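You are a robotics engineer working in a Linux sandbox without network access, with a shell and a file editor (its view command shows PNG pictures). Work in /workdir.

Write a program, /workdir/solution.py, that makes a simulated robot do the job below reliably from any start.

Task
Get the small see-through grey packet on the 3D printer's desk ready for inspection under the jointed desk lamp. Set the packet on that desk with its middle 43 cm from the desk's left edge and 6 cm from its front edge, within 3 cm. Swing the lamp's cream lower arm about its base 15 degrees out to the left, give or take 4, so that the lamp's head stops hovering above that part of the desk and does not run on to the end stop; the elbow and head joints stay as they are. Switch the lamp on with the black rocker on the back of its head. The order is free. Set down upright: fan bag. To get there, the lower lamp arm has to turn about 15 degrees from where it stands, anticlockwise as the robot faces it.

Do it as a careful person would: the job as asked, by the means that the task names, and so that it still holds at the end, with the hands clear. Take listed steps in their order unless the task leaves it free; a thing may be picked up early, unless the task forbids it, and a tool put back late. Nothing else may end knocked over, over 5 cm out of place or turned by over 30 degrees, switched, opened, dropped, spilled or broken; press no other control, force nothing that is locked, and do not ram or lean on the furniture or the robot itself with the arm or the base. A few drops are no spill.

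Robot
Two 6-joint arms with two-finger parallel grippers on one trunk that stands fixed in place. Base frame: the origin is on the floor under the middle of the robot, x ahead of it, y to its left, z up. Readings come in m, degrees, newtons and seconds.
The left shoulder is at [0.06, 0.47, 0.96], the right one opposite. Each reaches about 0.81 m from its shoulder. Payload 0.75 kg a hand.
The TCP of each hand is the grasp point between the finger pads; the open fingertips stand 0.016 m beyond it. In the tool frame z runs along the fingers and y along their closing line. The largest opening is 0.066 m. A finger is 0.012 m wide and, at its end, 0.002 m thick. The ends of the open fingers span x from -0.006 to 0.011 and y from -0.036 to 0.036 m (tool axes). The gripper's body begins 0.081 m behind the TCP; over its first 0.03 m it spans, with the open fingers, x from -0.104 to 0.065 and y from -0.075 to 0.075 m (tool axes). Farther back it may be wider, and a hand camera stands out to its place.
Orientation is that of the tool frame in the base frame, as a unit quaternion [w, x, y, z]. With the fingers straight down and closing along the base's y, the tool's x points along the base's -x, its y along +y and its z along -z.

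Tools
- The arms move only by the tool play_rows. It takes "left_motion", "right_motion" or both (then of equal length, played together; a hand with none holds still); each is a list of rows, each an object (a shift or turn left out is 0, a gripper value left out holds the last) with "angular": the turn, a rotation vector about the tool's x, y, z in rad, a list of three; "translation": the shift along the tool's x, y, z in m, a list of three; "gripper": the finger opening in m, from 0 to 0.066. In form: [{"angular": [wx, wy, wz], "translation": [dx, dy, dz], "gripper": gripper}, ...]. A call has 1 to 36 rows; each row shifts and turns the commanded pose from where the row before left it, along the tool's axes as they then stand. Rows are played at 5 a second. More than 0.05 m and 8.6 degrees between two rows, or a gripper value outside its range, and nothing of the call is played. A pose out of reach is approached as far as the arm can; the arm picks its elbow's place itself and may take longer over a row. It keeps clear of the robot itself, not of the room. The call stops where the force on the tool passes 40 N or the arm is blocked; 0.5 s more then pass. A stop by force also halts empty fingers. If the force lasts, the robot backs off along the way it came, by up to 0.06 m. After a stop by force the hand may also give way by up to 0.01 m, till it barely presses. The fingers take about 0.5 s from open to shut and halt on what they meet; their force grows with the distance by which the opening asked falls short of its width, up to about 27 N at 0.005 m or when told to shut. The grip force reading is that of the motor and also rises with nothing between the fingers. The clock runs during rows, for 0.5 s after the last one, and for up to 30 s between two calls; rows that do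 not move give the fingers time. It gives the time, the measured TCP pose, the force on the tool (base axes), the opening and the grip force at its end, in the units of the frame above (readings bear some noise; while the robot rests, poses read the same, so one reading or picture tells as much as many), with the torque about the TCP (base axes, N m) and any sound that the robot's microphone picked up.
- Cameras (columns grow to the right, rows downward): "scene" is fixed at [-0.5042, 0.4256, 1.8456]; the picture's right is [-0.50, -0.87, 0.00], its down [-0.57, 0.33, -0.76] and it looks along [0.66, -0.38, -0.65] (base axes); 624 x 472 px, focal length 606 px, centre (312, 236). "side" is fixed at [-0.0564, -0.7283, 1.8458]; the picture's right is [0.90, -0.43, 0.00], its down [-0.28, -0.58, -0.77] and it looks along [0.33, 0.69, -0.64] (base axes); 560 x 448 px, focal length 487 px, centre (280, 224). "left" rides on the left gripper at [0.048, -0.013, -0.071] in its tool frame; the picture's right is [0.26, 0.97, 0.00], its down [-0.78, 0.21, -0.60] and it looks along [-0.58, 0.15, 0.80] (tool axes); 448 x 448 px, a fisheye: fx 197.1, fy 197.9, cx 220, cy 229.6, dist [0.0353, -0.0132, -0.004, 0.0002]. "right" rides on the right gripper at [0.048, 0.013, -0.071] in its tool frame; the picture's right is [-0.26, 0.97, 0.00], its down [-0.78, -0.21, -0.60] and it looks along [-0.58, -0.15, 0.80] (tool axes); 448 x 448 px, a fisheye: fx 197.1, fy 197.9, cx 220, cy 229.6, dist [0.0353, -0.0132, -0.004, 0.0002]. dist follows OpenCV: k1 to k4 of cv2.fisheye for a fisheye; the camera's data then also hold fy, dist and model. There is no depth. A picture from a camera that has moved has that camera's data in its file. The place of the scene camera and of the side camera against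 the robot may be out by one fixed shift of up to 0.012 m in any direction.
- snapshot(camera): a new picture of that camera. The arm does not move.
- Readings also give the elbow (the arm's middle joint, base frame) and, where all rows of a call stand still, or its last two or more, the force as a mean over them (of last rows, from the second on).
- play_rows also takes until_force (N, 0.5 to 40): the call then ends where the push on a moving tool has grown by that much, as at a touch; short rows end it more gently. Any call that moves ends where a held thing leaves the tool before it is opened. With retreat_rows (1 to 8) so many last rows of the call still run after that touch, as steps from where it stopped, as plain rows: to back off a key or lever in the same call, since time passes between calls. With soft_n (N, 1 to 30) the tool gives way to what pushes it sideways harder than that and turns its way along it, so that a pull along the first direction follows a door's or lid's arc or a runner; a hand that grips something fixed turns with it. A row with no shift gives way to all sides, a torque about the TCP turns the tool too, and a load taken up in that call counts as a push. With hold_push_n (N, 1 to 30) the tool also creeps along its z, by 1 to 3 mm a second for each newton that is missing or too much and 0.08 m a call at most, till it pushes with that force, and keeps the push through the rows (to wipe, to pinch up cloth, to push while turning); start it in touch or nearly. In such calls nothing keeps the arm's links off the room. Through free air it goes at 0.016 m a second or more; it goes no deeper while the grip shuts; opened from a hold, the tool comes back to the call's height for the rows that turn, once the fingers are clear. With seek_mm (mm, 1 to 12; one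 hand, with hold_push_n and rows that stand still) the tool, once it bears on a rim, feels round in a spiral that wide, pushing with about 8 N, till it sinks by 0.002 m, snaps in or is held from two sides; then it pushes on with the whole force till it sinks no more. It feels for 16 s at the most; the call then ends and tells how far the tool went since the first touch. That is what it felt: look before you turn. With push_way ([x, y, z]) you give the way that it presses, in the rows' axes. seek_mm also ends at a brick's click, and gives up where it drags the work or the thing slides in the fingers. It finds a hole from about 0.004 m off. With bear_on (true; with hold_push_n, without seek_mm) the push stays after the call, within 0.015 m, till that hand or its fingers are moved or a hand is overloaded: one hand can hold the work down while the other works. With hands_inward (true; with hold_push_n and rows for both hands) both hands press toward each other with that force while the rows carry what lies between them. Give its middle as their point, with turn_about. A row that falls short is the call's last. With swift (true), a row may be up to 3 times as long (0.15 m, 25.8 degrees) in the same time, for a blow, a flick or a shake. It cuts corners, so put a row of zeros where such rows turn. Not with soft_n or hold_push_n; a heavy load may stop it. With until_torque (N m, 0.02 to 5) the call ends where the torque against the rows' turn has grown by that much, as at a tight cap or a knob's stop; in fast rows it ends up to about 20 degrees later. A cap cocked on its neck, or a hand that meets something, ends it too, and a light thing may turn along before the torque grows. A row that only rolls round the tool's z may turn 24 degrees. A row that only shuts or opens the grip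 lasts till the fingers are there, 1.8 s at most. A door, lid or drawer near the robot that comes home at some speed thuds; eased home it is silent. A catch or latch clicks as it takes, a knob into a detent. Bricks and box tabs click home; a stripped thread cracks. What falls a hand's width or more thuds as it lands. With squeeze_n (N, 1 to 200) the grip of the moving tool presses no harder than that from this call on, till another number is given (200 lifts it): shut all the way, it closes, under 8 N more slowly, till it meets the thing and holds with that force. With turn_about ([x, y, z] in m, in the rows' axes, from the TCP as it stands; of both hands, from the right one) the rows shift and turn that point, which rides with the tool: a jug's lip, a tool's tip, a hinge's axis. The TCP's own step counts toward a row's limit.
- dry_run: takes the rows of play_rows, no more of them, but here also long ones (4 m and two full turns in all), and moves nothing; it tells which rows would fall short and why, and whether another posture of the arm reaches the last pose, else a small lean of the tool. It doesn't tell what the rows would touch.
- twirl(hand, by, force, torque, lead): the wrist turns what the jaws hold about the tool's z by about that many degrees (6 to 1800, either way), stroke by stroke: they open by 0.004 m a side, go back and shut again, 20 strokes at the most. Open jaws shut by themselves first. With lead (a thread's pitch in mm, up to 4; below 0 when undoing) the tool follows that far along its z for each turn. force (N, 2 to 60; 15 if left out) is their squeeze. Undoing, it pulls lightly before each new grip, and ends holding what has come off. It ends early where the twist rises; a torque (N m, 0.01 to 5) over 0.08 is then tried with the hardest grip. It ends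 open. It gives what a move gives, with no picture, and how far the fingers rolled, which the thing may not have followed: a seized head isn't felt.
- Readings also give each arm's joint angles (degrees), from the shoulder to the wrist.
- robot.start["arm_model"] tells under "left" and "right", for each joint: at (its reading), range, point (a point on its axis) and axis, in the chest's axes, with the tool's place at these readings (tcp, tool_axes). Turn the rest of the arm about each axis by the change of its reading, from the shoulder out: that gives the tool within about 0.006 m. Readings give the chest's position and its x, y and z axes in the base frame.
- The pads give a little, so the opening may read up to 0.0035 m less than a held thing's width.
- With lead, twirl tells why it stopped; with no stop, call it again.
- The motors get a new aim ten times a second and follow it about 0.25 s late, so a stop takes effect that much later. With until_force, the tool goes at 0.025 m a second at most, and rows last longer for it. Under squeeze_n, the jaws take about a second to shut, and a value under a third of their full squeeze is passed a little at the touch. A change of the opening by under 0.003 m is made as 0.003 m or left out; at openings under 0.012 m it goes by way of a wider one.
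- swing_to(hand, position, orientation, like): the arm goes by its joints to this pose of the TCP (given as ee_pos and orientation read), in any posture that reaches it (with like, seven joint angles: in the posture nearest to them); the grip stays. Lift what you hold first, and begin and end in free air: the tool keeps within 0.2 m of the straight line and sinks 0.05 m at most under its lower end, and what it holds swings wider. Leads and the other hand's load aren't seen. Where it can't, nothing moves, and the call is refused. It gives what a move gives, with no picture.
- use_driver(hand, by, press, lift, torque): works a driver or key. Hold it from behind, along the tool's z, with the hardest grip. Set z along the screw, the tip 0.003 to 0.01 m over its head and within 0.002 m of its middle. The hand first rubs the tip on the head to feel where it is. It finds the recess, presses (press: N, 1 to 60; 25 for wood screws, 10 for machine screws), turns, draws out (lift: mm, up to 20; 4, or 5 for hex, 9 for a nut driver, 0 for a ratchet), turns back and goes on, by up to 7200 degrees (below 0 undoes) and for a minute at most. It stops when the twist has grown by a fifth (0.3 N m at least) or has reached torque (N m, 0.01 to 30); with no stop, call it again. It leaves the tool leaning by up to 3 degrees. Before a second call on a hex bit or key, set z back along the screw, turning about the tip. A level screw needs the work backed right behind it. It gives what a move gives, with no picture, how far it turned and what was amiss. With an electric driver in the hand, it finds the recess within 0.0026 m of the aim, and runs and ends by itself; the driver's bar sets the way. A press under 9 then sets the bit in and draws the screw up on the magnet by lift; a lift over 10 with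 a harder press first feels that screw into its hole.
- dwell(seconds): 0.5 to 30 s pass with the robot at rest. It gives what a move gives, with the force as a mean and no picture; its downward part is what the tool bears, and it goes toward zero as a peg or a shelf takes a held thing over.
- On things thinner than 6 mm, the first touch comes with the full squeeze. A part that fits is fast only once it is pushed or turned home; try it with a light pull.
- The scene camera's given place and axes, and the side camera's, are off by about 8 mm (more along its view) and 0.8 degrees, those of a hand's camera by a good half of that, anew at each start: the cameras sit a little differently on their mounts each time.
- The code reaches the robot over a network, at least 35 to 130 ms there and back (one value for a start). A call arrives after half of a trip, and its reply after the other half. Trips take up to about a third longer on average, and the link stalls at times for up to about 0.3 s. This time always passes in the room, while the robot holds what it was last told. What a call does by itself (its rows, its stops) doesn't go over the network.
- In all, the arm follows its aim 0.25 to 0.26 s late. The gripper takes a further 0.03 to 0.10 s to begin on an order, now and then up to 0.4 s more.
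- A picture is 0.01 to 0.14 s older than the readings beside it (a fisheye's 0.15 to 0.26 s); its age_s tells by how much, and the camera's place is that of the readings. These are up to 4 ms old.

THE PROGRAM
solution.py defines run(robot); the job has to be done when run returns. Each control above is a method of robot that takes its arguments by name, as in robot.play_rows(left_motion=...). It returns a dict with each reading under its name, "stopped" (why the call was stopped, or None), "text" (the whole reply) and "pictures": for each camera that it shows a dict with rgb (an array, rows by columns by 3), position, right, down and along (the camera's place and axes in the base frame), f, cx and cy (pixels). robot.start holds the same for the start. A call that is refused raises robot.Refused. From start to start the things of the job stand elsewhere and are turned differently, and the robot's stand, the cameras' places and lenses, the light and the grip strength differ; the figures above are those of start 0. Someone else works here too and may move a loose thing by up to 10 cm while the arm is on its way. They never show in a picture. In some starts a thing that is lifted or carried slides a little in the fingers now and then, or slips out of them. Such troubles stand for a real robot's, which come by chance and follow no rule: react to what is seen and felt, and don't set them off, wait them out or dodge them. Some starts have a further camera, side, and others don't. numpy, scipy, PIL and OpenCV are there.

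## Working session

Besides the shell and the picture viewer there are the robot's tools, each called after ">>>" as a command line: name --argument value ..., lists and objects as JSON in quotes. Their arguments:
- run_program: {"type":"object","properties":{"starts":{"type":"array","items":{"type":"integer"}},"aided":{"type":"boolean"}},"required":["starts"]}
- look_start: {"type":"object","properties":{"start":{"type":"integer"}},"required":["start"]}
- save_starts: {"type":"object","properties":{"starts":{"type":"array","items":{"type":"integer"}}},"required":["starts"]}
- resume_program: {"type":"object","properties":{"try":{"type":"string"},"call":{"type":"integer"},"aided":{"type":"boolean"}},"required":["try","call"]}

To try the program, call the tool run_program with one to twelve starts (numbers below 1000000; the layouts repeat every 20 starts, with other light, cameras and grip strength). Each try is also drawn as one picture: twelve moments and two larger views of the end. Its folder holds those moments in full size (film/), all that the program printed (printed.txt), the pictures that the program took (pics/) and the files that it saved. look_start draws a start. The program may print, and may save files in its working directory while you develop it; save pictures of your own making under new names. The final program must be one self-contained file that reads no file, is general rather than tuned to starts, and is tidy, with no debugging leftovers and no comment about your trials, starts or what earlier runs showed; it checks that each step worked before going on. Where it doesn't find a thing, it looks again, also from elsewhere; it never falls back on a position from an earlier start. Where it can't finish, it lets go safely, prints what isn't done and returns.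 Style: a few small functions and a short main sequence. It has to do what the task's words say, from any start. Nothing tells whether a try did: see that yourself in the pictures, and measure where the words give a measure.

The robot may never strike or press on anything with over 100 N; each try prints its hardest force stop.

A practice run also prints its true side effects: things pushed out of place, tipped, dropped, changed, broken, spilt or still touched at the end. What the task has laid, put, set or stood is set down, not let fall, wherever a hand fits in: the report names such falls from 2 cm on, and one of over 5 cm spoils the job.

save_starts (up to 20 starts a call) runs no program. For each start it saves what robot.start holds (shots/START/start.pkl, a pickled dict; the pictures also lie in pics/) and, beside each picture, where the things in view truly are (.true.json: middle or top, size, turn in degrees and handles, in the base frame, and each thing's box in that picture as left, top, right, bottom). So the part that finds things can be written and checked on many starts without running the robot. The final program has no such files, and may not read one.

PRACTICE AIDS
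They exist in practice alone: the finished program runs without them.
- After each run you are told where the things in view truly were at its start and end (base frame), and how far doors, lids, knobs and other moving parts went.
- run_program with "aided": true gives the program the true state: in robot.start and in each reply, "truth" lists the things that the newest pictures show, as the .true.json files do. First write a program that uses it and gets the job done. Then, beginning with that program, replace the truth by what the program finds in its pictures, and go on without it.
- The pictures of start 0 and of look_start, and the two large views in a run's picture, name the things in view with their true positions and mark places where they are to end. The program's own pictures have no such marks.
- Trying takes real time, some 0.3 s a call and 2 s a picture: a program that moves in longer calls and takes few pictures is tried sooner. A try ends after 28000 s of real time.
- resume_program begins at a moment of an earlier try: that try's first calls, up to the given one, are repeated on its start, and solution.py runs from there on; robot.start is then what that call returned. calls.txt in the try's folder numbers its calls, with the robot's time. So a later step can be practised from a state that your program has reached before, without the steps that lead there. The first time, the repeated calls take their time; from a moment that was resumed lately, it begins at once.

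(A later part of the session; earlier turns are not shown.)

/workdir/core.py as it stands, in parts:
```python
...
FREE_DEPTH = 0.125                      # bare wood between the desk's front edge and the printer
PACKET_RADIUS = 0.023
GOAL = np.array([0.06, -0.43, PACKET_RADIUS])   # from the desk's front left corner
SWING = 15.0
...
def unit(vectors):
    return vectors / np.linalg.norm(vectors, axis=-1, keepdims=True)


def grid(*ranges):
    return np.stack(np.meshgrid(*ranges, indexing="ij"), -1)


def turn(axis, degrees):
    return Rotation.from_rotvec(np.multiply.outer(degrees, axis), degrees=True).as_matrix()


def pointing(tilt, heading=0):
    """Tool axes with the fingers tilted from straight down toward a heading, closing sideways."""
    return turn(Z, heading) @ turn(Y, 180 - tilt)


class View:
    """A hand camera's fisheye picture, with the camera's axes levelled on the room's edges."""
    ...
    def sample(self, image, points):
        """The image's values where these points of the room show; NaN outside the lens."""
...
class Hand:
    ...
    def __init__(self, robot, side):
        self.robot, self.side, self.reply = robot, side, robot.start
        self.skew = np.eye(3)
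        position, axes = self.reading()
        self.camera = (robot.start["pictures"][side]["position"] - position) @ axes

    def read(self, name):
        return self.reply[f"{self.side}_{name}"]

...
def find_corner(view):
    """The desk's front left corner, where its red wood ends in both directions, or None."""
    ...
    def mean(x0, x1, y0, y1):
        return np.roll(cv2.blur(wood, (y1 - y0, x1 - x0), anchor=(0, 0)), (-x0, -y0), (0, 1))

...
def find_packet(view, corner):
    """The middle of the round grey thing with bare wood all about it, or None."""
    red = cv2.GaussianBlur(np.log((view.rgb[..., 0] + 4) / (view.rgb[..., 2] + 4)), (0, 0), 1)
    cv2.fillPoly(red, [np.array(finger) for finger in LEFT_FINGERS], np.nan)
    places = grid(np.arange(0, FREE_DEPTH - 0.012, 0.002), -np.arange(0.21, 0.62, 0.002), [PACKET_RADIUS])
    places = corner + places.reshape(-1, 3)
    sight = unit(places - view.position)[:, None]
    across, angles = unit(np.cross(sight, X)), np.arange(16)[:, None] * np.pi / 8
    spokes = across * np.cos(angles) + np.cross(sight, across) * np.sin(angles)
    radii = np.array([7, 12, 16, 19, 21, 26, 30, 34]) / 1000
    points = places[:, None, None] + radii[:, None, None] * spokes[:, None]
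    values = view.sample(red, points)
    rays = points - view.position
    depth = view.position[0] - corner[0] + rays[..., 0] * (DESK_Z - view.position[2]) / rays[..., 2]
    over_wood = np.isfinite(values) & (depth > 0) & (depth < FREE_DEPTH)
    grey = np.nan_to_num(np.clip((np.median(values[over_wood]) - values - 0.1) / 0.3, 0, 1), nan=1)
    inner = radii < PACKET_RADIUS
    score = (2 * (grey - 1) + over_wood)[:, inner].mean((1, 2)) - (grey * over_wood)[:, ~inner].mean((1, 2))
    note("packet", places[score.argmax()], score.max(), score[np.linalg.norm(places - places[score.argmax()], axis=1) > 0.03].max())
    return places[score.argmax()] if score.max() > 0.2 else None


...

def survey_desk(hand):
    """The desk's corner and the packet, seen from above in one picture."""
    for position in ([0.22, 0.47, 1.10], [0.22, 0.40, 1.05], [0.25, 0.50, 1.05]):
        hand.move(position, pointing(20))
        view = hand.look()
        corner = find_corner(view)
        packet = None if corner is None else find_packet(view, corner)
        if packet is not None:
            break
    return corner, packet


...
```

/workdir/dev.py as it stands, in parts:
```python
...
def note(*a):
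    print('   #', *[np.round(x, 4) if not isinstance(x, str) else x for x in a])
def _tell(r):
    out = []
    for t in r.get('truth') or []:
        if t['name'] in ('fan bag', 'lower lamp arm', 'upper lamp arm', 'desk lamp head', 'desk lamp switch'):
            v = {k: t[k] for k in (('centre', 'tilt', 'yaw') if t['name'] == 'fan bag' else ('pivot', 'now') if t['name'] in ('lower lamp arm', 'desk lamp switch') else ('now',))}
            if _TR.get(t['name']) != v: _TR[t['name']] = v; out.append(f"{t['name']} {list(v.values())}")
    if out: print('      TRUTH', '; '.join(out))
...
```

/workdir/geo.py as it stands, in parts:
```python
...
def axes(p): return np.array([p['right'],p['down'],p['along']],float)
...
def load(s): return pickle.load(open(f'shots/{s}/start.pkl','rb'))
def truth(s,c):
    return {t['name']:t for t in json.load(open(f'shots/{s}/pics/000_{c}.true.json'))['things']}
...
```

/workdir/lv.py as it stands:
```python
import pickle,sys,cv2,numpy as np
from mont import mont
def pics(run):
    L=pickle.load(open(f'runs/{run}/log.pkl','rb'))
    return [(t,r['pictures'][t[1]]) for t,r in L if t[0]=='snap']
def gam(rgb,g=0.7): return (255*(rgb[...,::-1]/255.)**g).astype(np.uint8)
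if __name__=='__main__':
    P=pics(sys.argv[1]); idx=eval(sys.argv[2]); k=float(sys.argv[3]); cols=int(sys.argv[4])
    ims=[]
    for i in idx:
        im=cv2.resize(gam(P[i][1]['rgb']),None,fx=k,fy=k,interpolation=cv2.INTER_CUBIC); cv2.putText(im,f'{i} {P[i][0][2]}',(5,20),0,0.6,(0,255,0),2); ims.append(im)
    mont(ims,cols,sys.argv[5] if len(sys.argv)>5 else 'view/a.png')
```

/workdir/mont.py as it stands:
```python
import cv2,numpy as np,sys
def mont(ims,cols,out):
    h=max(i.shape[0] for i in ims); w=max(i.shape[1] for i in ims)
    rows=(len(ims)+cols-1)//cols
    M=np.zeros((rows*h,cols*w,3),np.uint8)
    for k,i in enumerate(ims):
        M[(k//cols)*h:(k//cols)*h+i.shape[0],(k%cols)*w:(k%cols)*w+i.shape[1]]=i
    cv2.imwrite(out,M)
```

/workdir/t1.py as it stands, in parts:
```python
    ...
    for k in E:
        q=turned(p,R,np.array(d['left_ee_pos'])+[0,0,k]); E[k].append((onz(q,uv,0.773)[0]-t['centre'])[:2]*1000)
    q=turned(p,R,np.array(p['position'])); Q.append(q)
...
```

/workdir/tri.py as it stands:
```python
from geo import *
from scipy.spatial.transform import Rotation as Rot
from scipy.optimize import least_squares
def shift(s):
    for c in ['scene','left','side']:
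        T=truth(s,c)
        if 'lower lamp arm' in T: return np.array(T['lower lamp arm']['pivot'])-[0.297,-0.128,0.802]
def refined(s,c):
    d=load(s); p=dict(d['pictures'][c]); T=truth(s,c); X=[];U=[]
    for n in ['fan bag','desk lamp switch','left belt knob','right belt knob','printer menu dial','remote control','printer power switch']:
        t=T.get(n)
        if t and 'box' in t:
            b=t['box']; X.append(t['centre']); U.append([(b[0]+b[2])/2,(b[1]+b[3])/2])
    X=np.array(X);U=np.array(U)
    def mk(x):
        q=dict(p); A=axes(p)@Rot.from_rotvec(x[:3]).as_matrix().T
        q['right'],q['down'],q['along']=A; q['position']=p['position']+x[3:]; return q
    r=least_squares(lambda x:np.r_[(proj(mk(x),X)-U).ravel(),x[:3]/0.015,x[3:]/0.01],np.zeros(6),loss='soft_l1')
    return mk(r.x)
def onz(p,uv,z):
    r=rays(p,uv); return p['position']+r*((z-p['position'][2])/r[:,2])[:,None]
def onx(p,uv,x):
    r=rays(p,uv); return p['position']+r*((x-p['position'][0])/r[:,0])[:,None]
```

View /workdir/view/a.png

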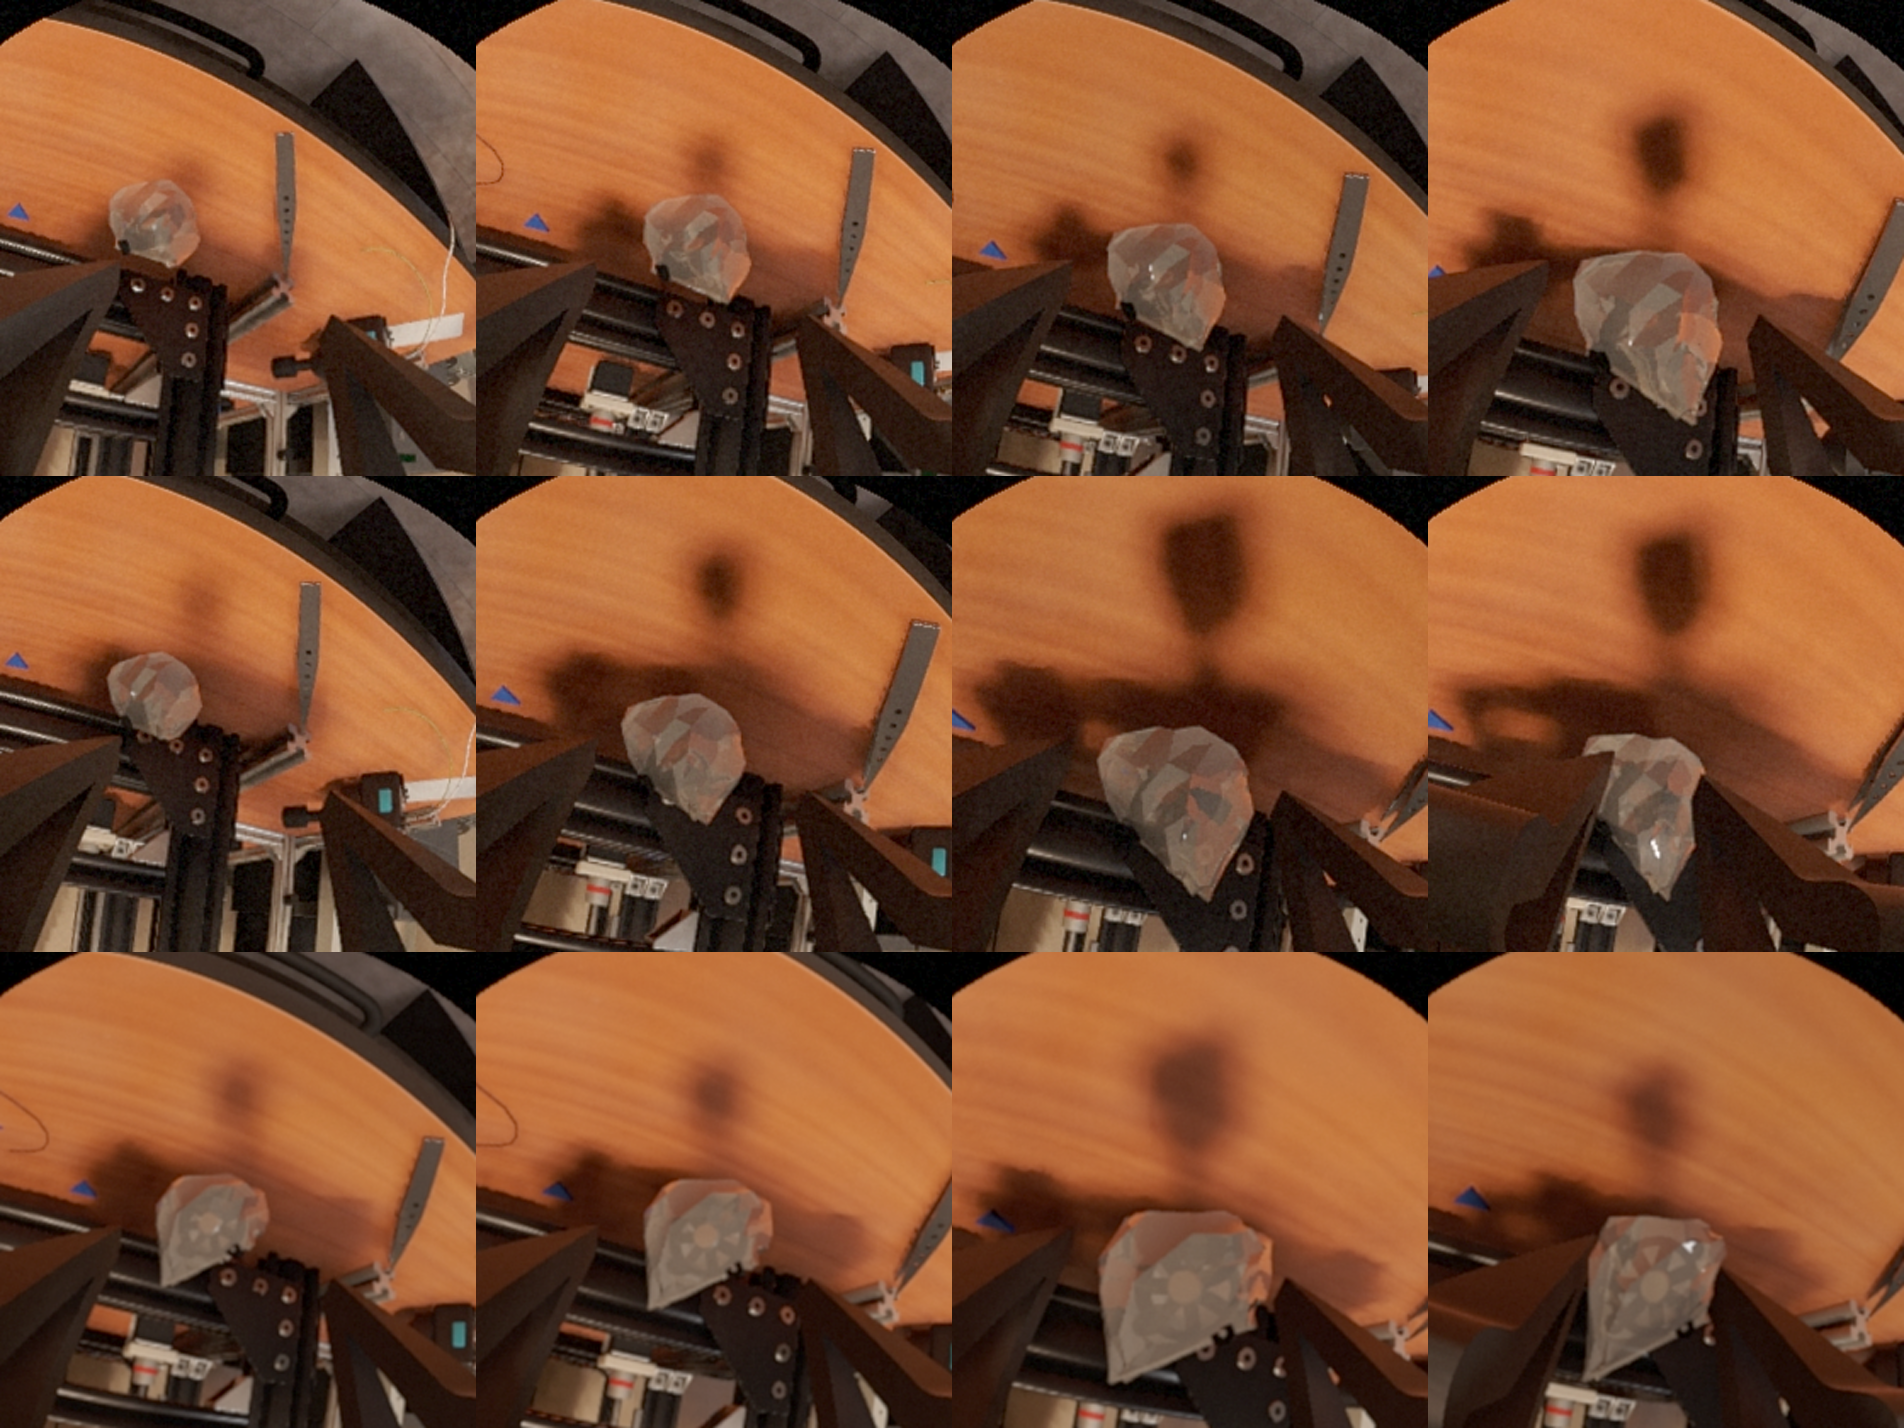

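```bash
cd /workdir && cat > camtrue.py <<'E'
import sys, pickle, numpy as np, cv2, core
from core import *
from mont import mont
from lv import gam
core.note=lambda *a:None
np.set_printoptions(precision=1,suppress=True,linewidth=170)
def shots(run):
    L=pickle.load(open(f'runs/{run}/log.pkl','rb')); out=[]; T={}; last=None
    for t,r in L:
        for x in r.get('truth') or []: T[x['name']]=x
        if 'left_ee_pos' in r: last=r
        if t[0]=='snap': out.append(dict(cam=t[1],p=r['pictures'][t[1]],T=dict(T),r=last))
    return out
def rect(v,pts): return np.nan_to_num(np.stack([v.sample(np.ascontiguousarray(v.rgb[...,k]),pts) for k in range(3)],-1)).clip(0,255).astype(np.uint8)
def top(v,sh,res=0.0006):
    g=grid(np.arange(0.42,0.22,-res),np.arange(0.42,0.16,-res),[0.75])[:,:,0]+sh
    im=gam(rect(v,g)).copy()
    def px(x,y): return int((0.42-y)/res),int((0.42-x)/res)
    cv2.line(im,px(0.25,0.42),px(0.25,0.1),(0,255,0)); cv2.circle(im,px(0.373,0.218),3,(0,255,0)); cv2.line(im,px(0.38,0.42),px(0.38,0.36),(0,255,0))
    return im,px
if __name__=='__main__':
    ims=[]
    for run,idx in (('004_start0',(0,1,3,4)),('004_start0',(7,9,10,31)),('004_start2',(0,1,3,4))):
        S=shots(run)
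        for i in idx:
            s=S[i]; v=View(s['p']); sh=np.array(s['T']['lower lamp arm']['pivot'])-[0.297,-0.128,0.802]
            im,px=top(v,sh); c=np.array(s['T']['fan bag']['centre'])-sh; cv2.circle(im,px(*c[:2]),int(0.022/0.0006),(255,255,0)); cv2.drawMarker(im,px(*(v.position-sh)[:2]),(0,0,255))
            cv2.putText(im,str((v.position-sh).round(3).tolist()),(0,15),0,0.5,(0,255,0)); ims.append(im)
    mont(ims,4,'view/a.png')
E
python3 camtrue.py
```

```text
(no output)
```

View /workdir/view/a.png

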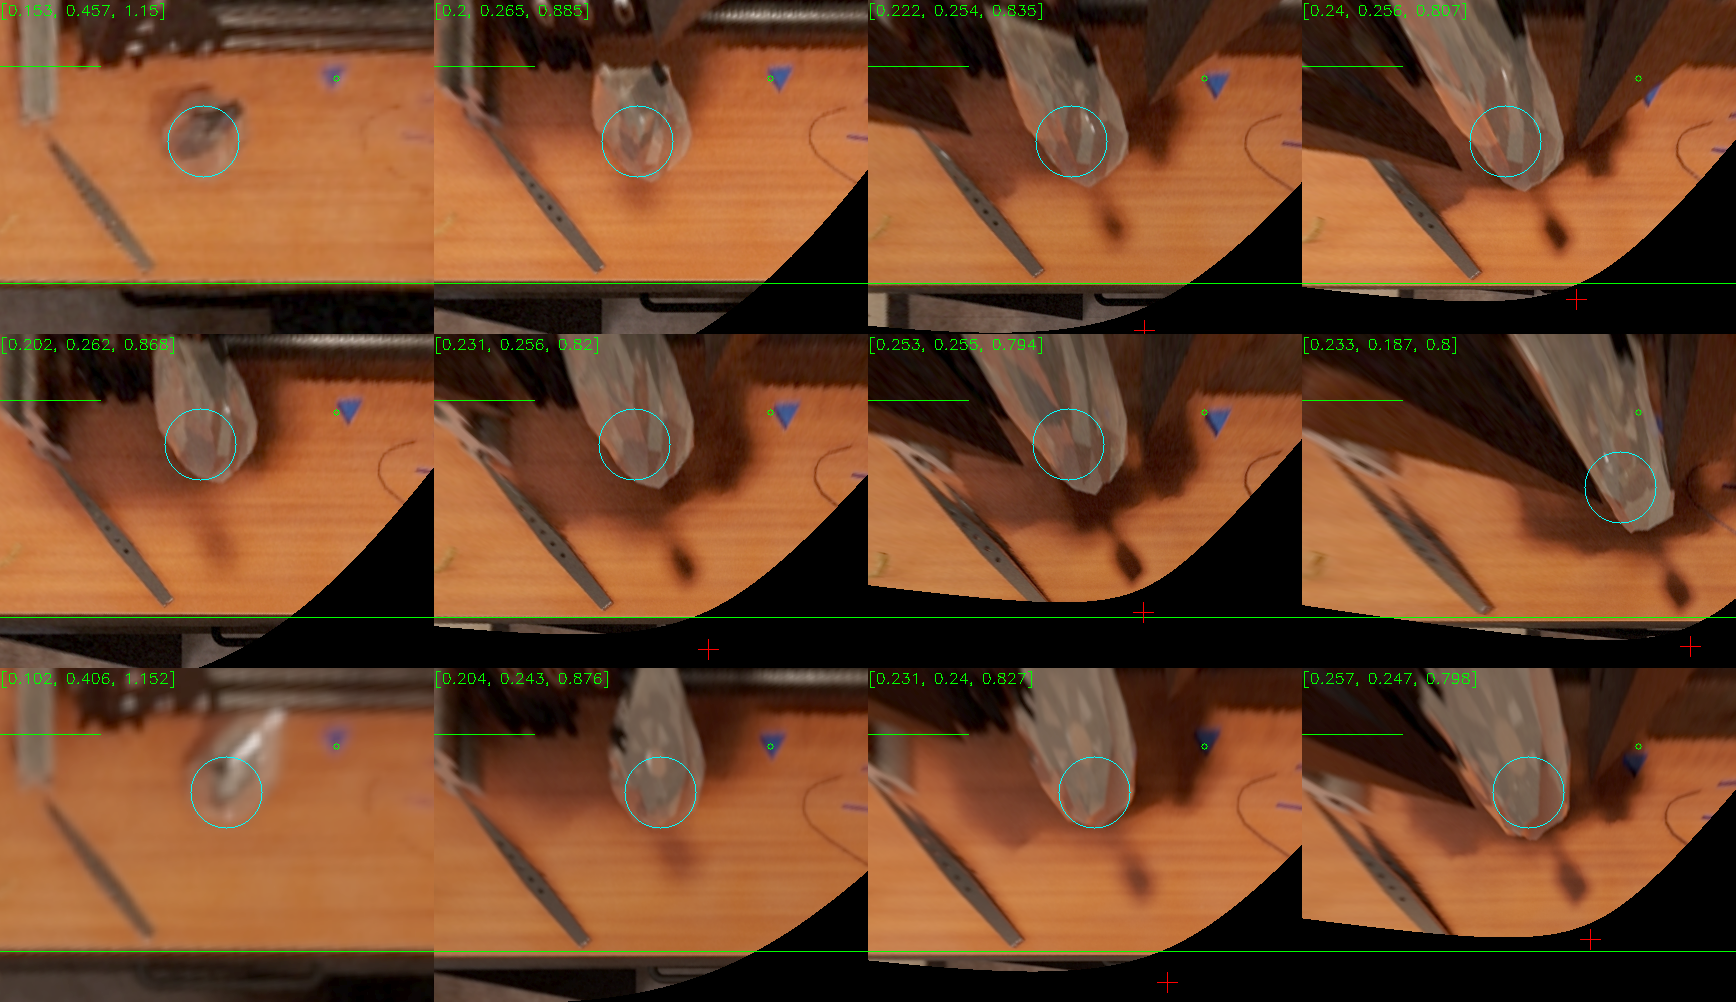

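```bash
cd /workdir && python3 - <<'E'
from lv import *
B=pics('004_start2'); print([(i,t[1]) for i,(t,p) in enumerate(B)][20:])
ims=[cv2.resize(gam(B[i][1]['rgb']),None,fx=1.08,fy=1.08,interpolation=cv2.INTER_CUBIC) for i in range(23,35)]
mont(ims,4,'view/a.png')
E
```

```text
[(20, 'left'), (21, 'left'), (22, 'left'), (23, 'right'), (24, 'right'), (25, 'right'), (26, 'right'), (27, 'right'), (28, 'right'), (29, 'right'), (30, 'left'), (31, 'left'), (32, 'left'), (33, 'left'), (34, 'left')]
```

View /workdir/view/a.png

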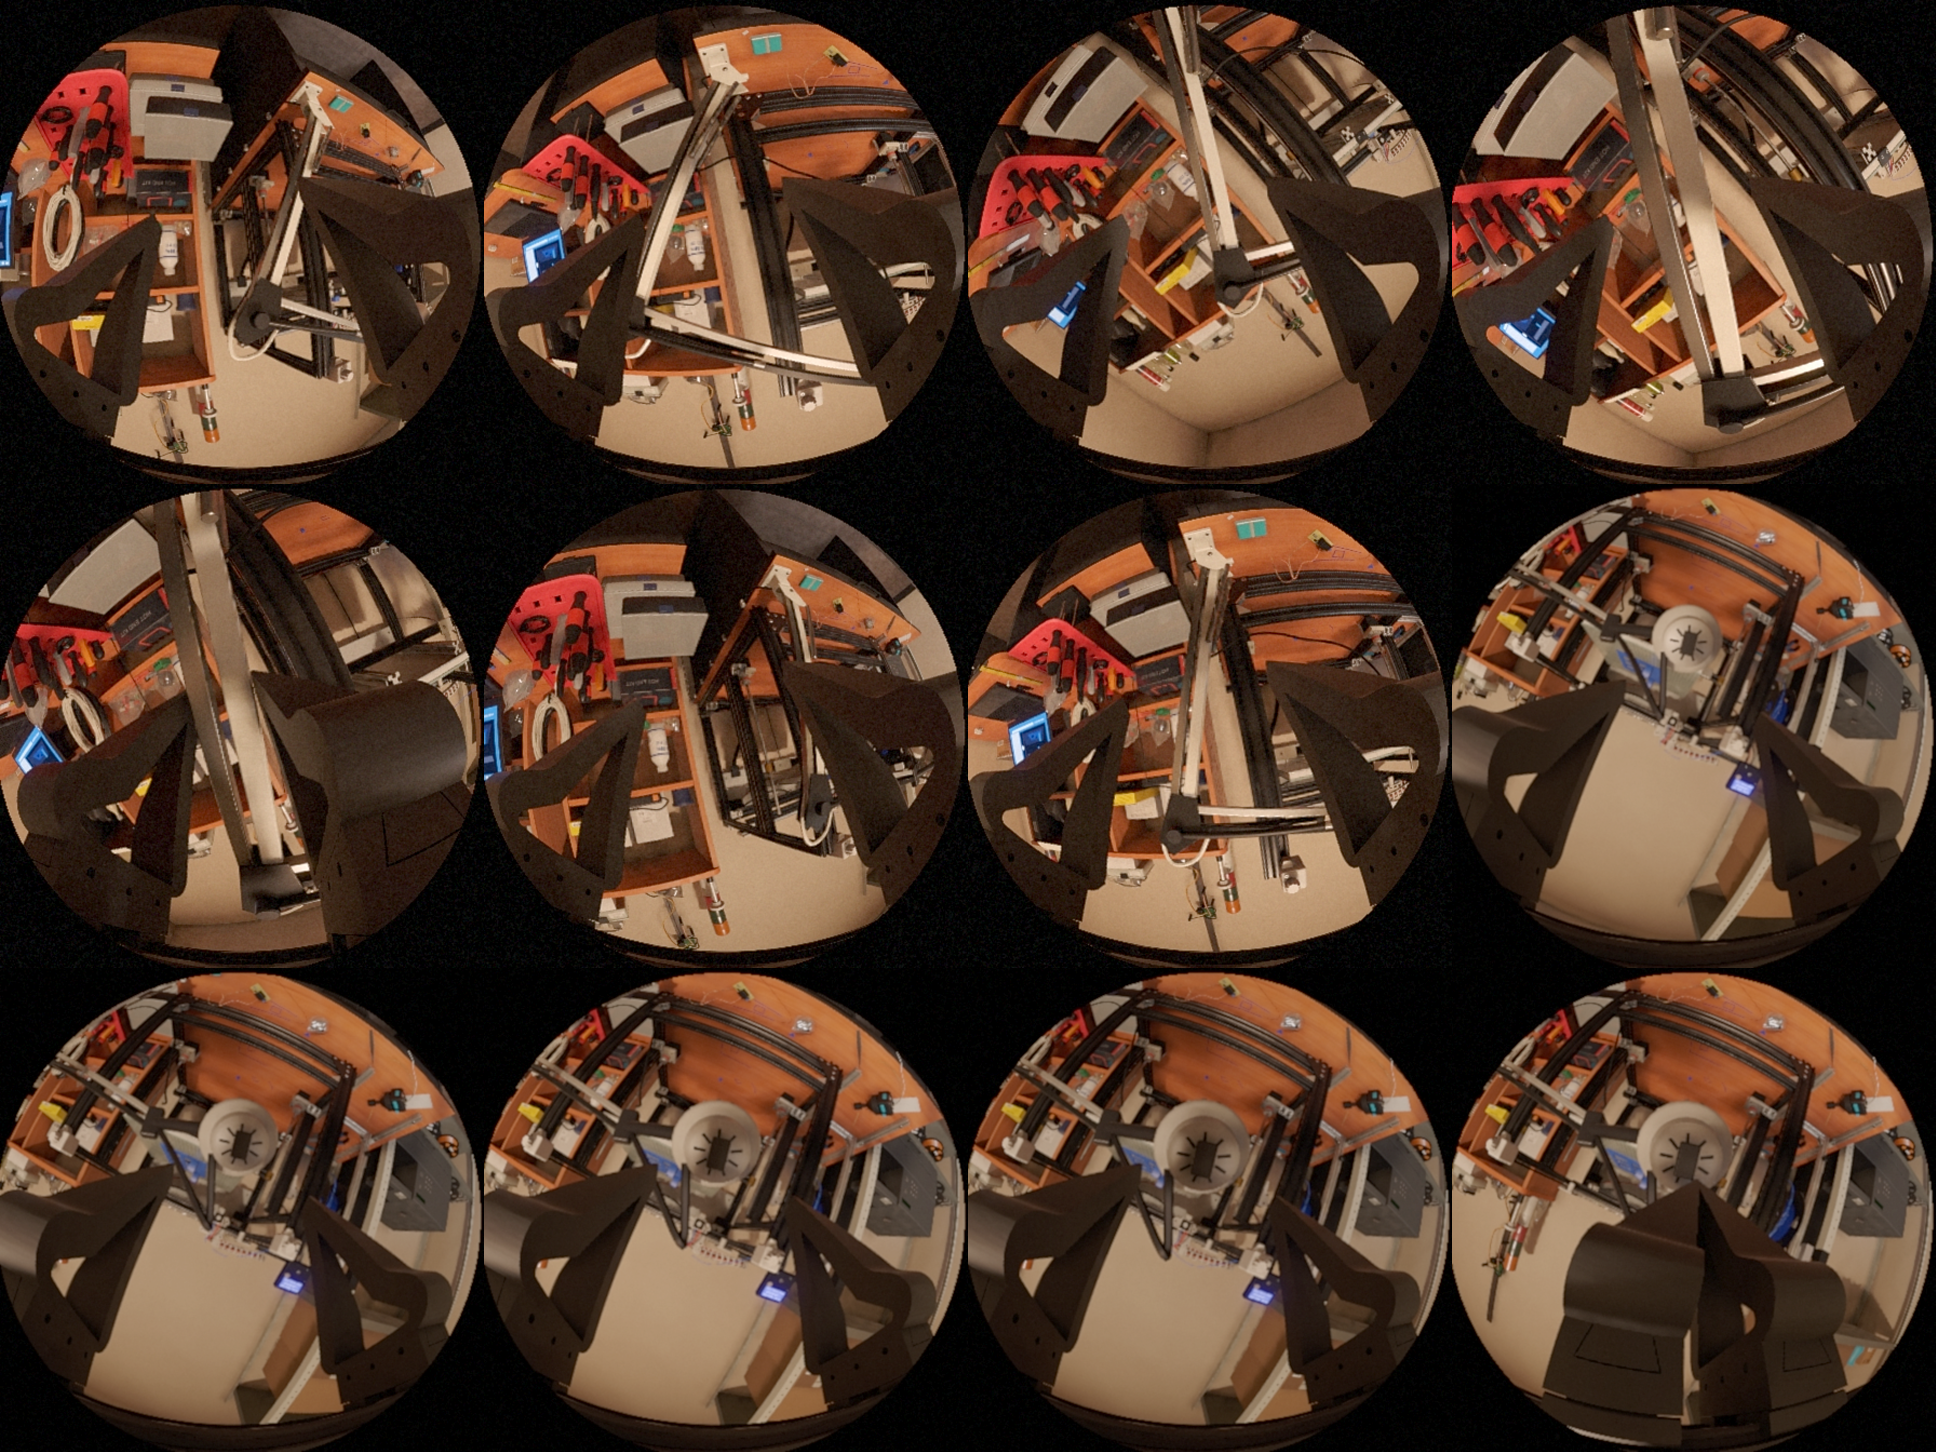

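```bash
cd /workdir && cat > t9.py <<'E'
from camtrue import *
import lv
ims=[]
S=shots('004_start2'); P=lv.pics('003_start0'); P2=lv.pics('002_start0')
L=[(S[i]['p'],np.array(S[i]['T']['desk lamp switch']['pivot']),-13.8) for i in (30,31,32,33)]+[(p,np.array([0.197,0.098,1.266]),0) for p in (P2[9][1],P2[10][1])]
for e in (25,35):
  for p,c,roll in L:
    v=View(p); F=turn(X,roll)@pointing(90-e); g=grid(np.arange(-160,160)*0.00025,np.arange(-160,160)*0.00025)
    im=gam(rect(v,c+g[...,:1]*F[:,0]-g[...,1:]*F[:,1])).copy(); cv2.drawMarker(im,(160,160),(0,255,0),0,8); ims.append(im)
    print((v.position-c)@F*1000)
mont(ims,6,'view/a.png')
E
python3 t9.py
```

```text
[  -1.5   -9.8 -203.7]
[   6.1  -16.1 -173.3]
[  10.2  -11.1 -151.1]
[  13.5  -10.7 -136.8]
[  61.3   83.8 -166.8]
[  61.3   14.6 -142.6]
[  33.9   -9.8 -200.9]
[  36.1  -16.1 -169.6]
[  36.3  -11.1 -147.1]
[  37.1  -10.7 -132.4]
[  89.4   83.8 -153.6]
[  85.1   14.6 -129.7]
```

View /workdir/view/a.png

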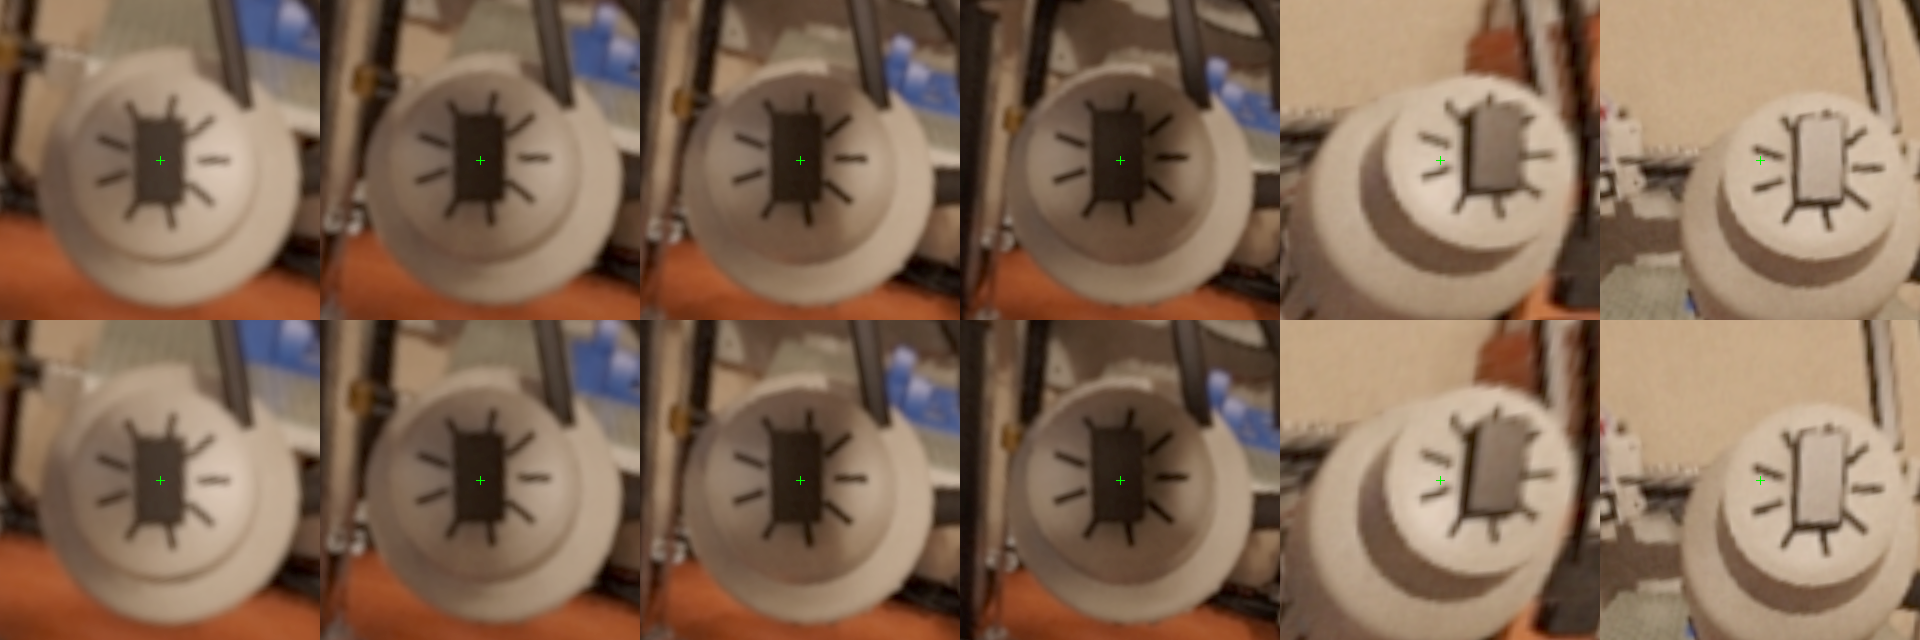

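```bash
cd /workdir && cat > t10.py <<'E'
from camtrue import *
import geo
ims=[]
for s in range(20):
    d=geo.load(s); p=d['pictures']['left']; v=View(p); v.axes=v.axes@v.skew
    A=Rotation.from_quat(np.roll(d['left_orientation'],-1)).as_matrix(); t=np.array(d['left_ee_pos'])
    g=grid(np.arange(-50,50)*0.0004,np.arange(-120,120)*0.0004)
    im=gam(rect(v,t+0.016*A[:,2]+g[...,:1]*A[:,0]-g[...,1:]*A[:,1]),0.5).copy(); im=cv2.resize(im,None,fx=2,fy=2)
    for y in (-0.033,0.033):
        for x in (-0.006,0.006): cv2.circle(im,(int(240-y/0.0002),int(100+x/0.0002)),2,(0,255,0))
    cv2.putText(im,str(s),(0,15),0,0.5,(0,255,0)); ims.append(im)
    print(s,(v.position-t)@A*1000,p['f'],p['cx'],p['cy'],d['left_gripper_width'])
mont(ims,4,'view/a.png')
E
python3 t10.py
```

```text
0 [ 46.7 -12.5 -70.5] 197.1 220.0 229.6 0.066
1 [ 49.  -13.4 -70.2] 197.1 220.0 229.6 0.0661
2 [ 48.3 -14.  -70.4] 197.1 220.0 229.6 0.0661
3 [ 46.7 -12.6 -70.6] 197.1 220.0 229.6 0.066
4 [ 47.7 -14.4 -70.1] 197.1 220.0 229.6 0.0659
5 [ 48.5 -13.8 -70.5] 197.1 220.0 229.6 0.066
6 [ 47.4 -11.2 -70.2] 197.1 220.0 229.6 0.066
7 [ 49.1 -13.  -70.5] 197.1 220.0 229.6 0.066
8 [ 48.9 -12.7 -70.7] 197.1 220.0 229.6 0.0661
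9 [ 47.5 -14.3 -70.2] 197.1 220.0 229.6 0.066
10 [ 47.3 -11.7 -70.6] 197.1 220.0 229.6 0.0661
11 [ 49.3 -13.3 -70.1] 197.1 220.0 229.6 0.0661
12 [ 47.  -12.1 -70.5] 197.1 220.0 229.6 0.066
13 [ 48.8 -14.6 -70.2] 197.1 220.0 229.6 0.066
14 [ 46.6 -13.5 -70.3] 197.1 220.0 229.6 0.0659
15 [ 47.6 -14.4 -70.4] 197.1 220.0 229.6 0.066
16 [ 47.4 -11.  -70.2] 197.1 220.0 229.6 0.0659
17 [ 47.1 -13.4 -70.4] 197.1 220.0 229.6 0.0659
18 [ 49.4 -13.6 -69.9] 197.1 220.0 229.6 0.066
19 [ 48.9 -11.9 -70.5] 197.1 220.0 229.6 0.0661
```

View /workdir/view/a.png

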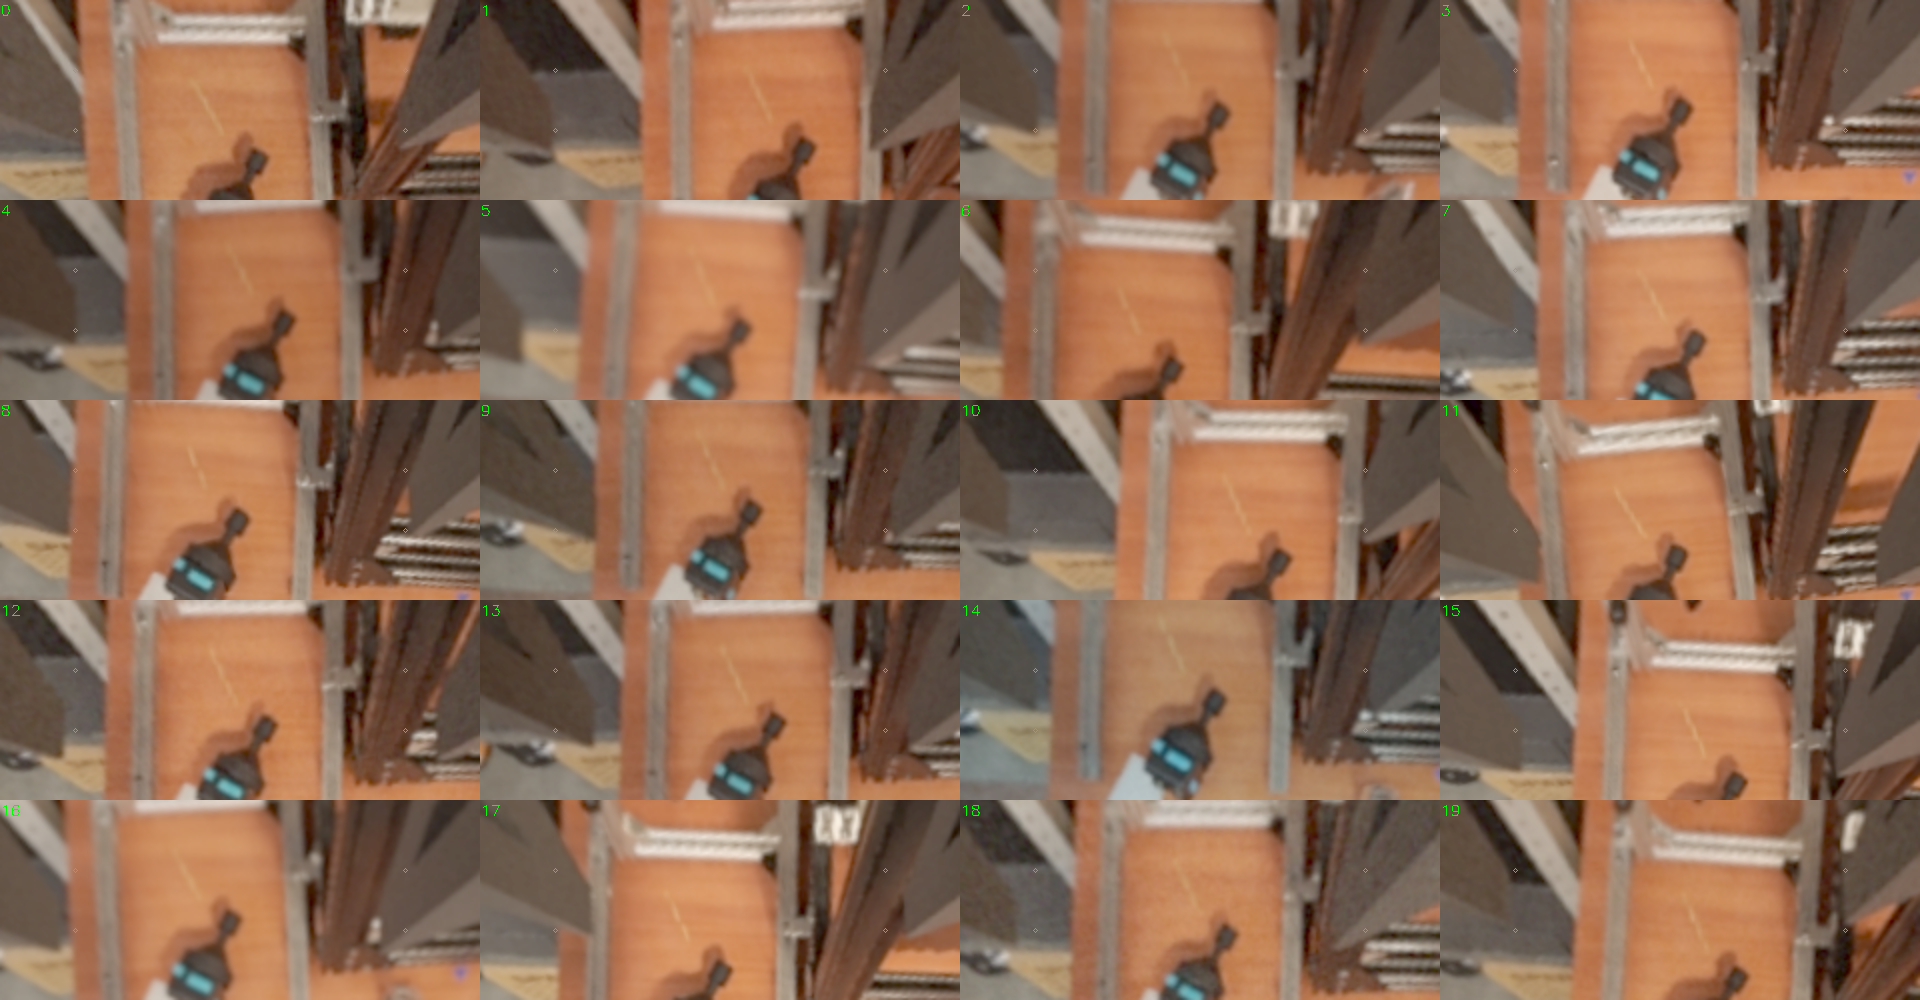

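```bash
cd /workdir && python3 - <<'E'
import geo
import collections
C=collections.Counter()
for s in range(20):
    T={}
    for c in ('scene','left','right'): T.update(geo.truth(s,c))
    C[tuple(T.get(n,{}).get('now') for n in ('lower lamp arm','upper lamp arm','desk lamp head','desk lamp switch'))]+=1
print(C)
s=open('core.py').read()
a=s.index("    places = grid(np.arange(0, FREE_DEPTH")
b=s.index("    values = view.sample(red, points)")
s=s[:a]+'''    places = corner + grid(np.arange(0, FREE_DEPTH - 0.012, 0.002), -np.arange(0.21, 0.62, 0.002), [0]).reshape(-1, 3)
    spokes = turn(Z, np.arange(0, 360, 22.5))[:, :, 0]
    away = unit((places - view.position) * [1, 1, 0]) @ spokes.T
    spokes = spokes + 0.65 * away[..., None] * Z       # the outline runs from the near foot up to the far shoulder
    radii = np.array([7, 12, 16, 19, 21, 26, 30, 34]) / 1000
    points = (places + 0.65 * PACKET_RADIUS * Z)[:, None, None] + radii[:, None, None] * spokes[:, None]
'''+s[b:]
s=s.replace("GOAL = np.array([0.06, -0.43, PACKET_RADIUS]) ","GOAL = np.array([0.06, -0.43, 0]) ")
a=s.index("def survey_desk")
s=s[:a]+'''def rocker_pattern():
    """The dark rocker and the nine slots round it, at 0.5 mm a pixel, and the part of it to compare."""
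    down, right = np.moveaxis(grid(*[np.arange(-20, 20.5, 0.5)] * 2), -1, 0)
    radius, angle = np.hypot(down, right), np.degrees(np.arctan2(down, right))
    slots = (radius * np.radians(np.abs((angle + 20) % 40 - 20)) < 0.9) & (radius > 9) & (radius < 17)
    past_rim = np.maximum(np.abs(right) - 6.5, np.abs(down) - 11)
    pattern = cv2.GaussianBlur(np.float32(slots | (past_rim < 0)), (0, 0), 1.2)
    return pattern, np.float32((radius < 20) & (past_rim > -1.5))


def find_rocker(view, guess, disc, reach):
    """The middle of that pattern near the guess, or None; its size tells how far off it is."""
    pattern, mask = rocker_pattern()
    dark = -np.log(view.rgb.mean(2) + 10)
    steps = np.arange(-reach - 0.02, reach + 0.02, 0.0005)
    plane = grid(steps, -steps) @ disc[:, :2].T
    best, rocker = 0.0, None
    for depth in np.arange(-0.03, 0.03, 0.002):
        points = guess + depth * unit(guess - view.position) + plane
        image = np.nan_to_num(view.sample(dark, points))
        image -= cv2.dilate(cv2.erode(cv2.GaussianBlur(image, (0, 0), 1.5), np.ones((31, 31))), np.ones((31, 31)))
        fit = np.nan_to_num(cv2.matchTemplate(image, pattern, cv2.TM_CCOEFF_NORMED, mask=mask), posinf=0)
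        _, score, _, (column, row) = cv2.minMaxLoc(fit)
        if score > best:
            best, rocker = score, points[row + len(mask) // 2, column + len(mask) // 2]
    note("rocker", rocker, best)
    return rocker if best > 0.5 else None


'''+s[a:]
open('core.py','w').write(s)
E
cat > t11.py <<'E'
from camtrue import *
import lv,time,geo
from tri import shift
N=[]
core.note=lambda *a:N.append(a)
for run in ('004_start0','004_start2'):
    S=shots(run)
    for i,s in enumerate(S[:23]):
        if s['r']['left_gripper_width']<0.06: continue
        v=View(s['p']); sh=np.array(s['T']['lower lamp arm']['pivot'])-[0.297,-0.128,0.802]
        find_packet(v,sh+[0.25,0.65,0.75]); n=N[-1]; print(run,i,'%.2f'%v.position[2],(n[1]-s['T']['fan bag']['centre'])[:2]*1000,'%.2f %.2f'%n[2:])
for s in range(20):
    v=View(geo.load(s)['pictures']['left']); c=find_corner(v); find_packet(v,c); n=N[-1]
    print(s,(n[1]-geo.truth(s,'left')['fan bag']['centre'])[:2]*1000,'%.2f %.2f'%n[2:])
S=shots('004_start2'); P=lv.pics('003_start0'); P2=lv.pics('002_start0')
L=[(S[i]['p'],np.array(S[i]['T']['desk lamp switch']['pivot']),-13.8) for i in (30,31,32,33,34)]+[(p,np.array([0.197,0.098,1.266]),0) for p in (P2[9][1],P2[10][1],P[15][1],P[25][1])]
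for p,c,roll in L:
    v=View(p); F=turn(X,roll)@pointing(57); t=time.time(); find_rocker(v,c+[0.005,0.01,-0.01],F,0.04); n=N[-1]
    print((n[1]-c)@F*1000,'%.2f'%n[2],'%.2f'%(time.time()-t))
E
python3 t11.py
```

```text
Counter({(8.0, -8.0, -0.0, -12.0): 20})
004_start0 0 1.15 [-5.  6.] 0.56 -0.04
004_start0 1 0.89 [-3. -8.] 0.52 0.00
004_start0 2 0.85 [-3. -8.] 0.57 0.03
004_start0 3 0.83 [-5. -8.] 0.69 0.02
004_start0 4 0.81 [ -7. -10.] 0.62 0.06
004_start0 6 1.15 [-10.   8.] 0.55 -0.14
004_start0 7 0.87 [ 0. -8.] 0.47 0.01
004_start0 8 0.84 [ -4. -10.] 0.47 0.07
004_start0 9 0.82 [ -6. -10.] 0.46 0.00
004_start0 10 0.79 [-12. -14.] 0.36 0.00
004_start0 13 1.15 [-10.   7.] 0.54 -0.18
004_start0 14 0.87 [ -2. -11.] 0.48 0.01
004_start0 15 0.84 [-2. -9.] 0.41 0.04
004_start0 16 0.82 [ -4. -11.] 0.40 0.01
004_start0 17 0.80 [ -8. -13.] 0.37 0.00
004_start0 21 1.15 [-12.  10.] 0.46 -0.16
004_start0 22 0.88 [ 0. -6.] 0.55 0.07
004_start2 0 1.15 [ 3. -0.] 0.82 -0.23
004_start2 1 0.88 [-3. -2.] 0.53 0.00
004_start2 2 0.84 [-5. -2.] 0.47 0.00
004_start2 3 0.83 [ 1. -0.] 0.43 0.02
004_start2 4 0.80 [-3. -2.] 0.46 0.06
004_start2 11 1.15 [ 1. -3.] 0.89 -0.23
004_start2 12 0.89 [ 1. -3.] 0.70 0.08
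004_start2 13 0.85 [-1. -3.] 0.63 0.03
004_start2 14 0.84 [ 1. -3.] 0.64 0.04
004_start2 15 0.81 [ 1. -1.] 0.57 0.04
004_start2 22 1.15 [ 0. -3.] 0.84 -0.23
0 [ 0. -3.] 0.48 -0.02
1 [-8.  5.] 0.66 0.03
2 [2. 1.] 0.89 -0.07
3 [3. 2.] 0.86 -0.08
4 [-2. -4.] 0.65 -0.09
5 [-9. 13.] 0.59 -0.06
6 [-2.  3.] 0.78 0.01
7 [ 7. -2.] 0.39 -0.10
8 [-3.  2.] 0.41 -0.12
9 [ 4. -4.] 0.86 -0.07
10 [-3.  5.] 0.35 0.00
11 [ -6. -13.] 0.32 -0.13
12 [-7. -5.] 0.46 -0.11
13 [-1. -4.] 0.89 -0.10
14 [2. 0.] 0.58 -0.10
15 [-3.  6.] 0.69 -0.02
16 [0. 8.] 0.48 -0.09
17 [ 4. -2.] 0.60 -0.01
18 [-2. 11.] 0.47 -0.11
19 [4. 5.] 0.66 0.00
[-1.1  0.6  8.2] 0.91 0.34
[ 0.2 -0.3 -3.5] 0.91 0.34
[ 0.8  0.1 -5.5] 0.91 0.34
[ 0.7 -0.1 -5.4] 0.87 0.34
[-0.2  0.3 -3.4] 0.89 0.34
[ 2.6 -7.  -7.2] 0.80 0.33
[  1.8 -14.2   0.8] 0.83 0.32
[-0.  -6.1  2.2] 0.80 0.35
[-1.7 -7.4 -1.2] 0.34 0.35
```

```bash
cd /workdir && cat > t7.py <<'E'
from camtrue import *
import geo
out=[]
S=shots('004_start0'); S2=shots('004_start2')
L=[(s['p'],s['T']['fan bag']['centre'][:2]) for s in (S[0],S[6],S[13],S[21],S2[0])]
for s in (5,7,10,11,18): L.append((geo.load(s)['pictures']['left'],geo.truth(s,'left')['fan bag']['centre'][:2]))
for p,c in L:
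    v=View(p); c=np.r_[c,0.765]
    g=grid(np.arange(-90,90)*0.0006,np.arange(-90,90)*0.0006); pts=c-g[...,:1]*X-g[...,1:]*Y
    rgb=rect(v,pts); f=rgb+4.
    r=np.log(f[...,0]/f[...,2]); b=np.log(f[...,2])
    ims=[gam(rgb).copy()]+[cv2.applyColorMap(np.clip(m,0,255).astype(np.uint8),cv2.COLORMAP_TURBO) for m in ((np.median(r)-r+0.2)*255,(b-np.median(b)+0.5)*255)]
    for im in ims: cv2.circle(im,(90,90),37,(255,255,255),1)
    out.append(np.vstack(ims))
mont(out,10,'view/a.png')
E
python3 t7.py
```

```text
(no output)
```

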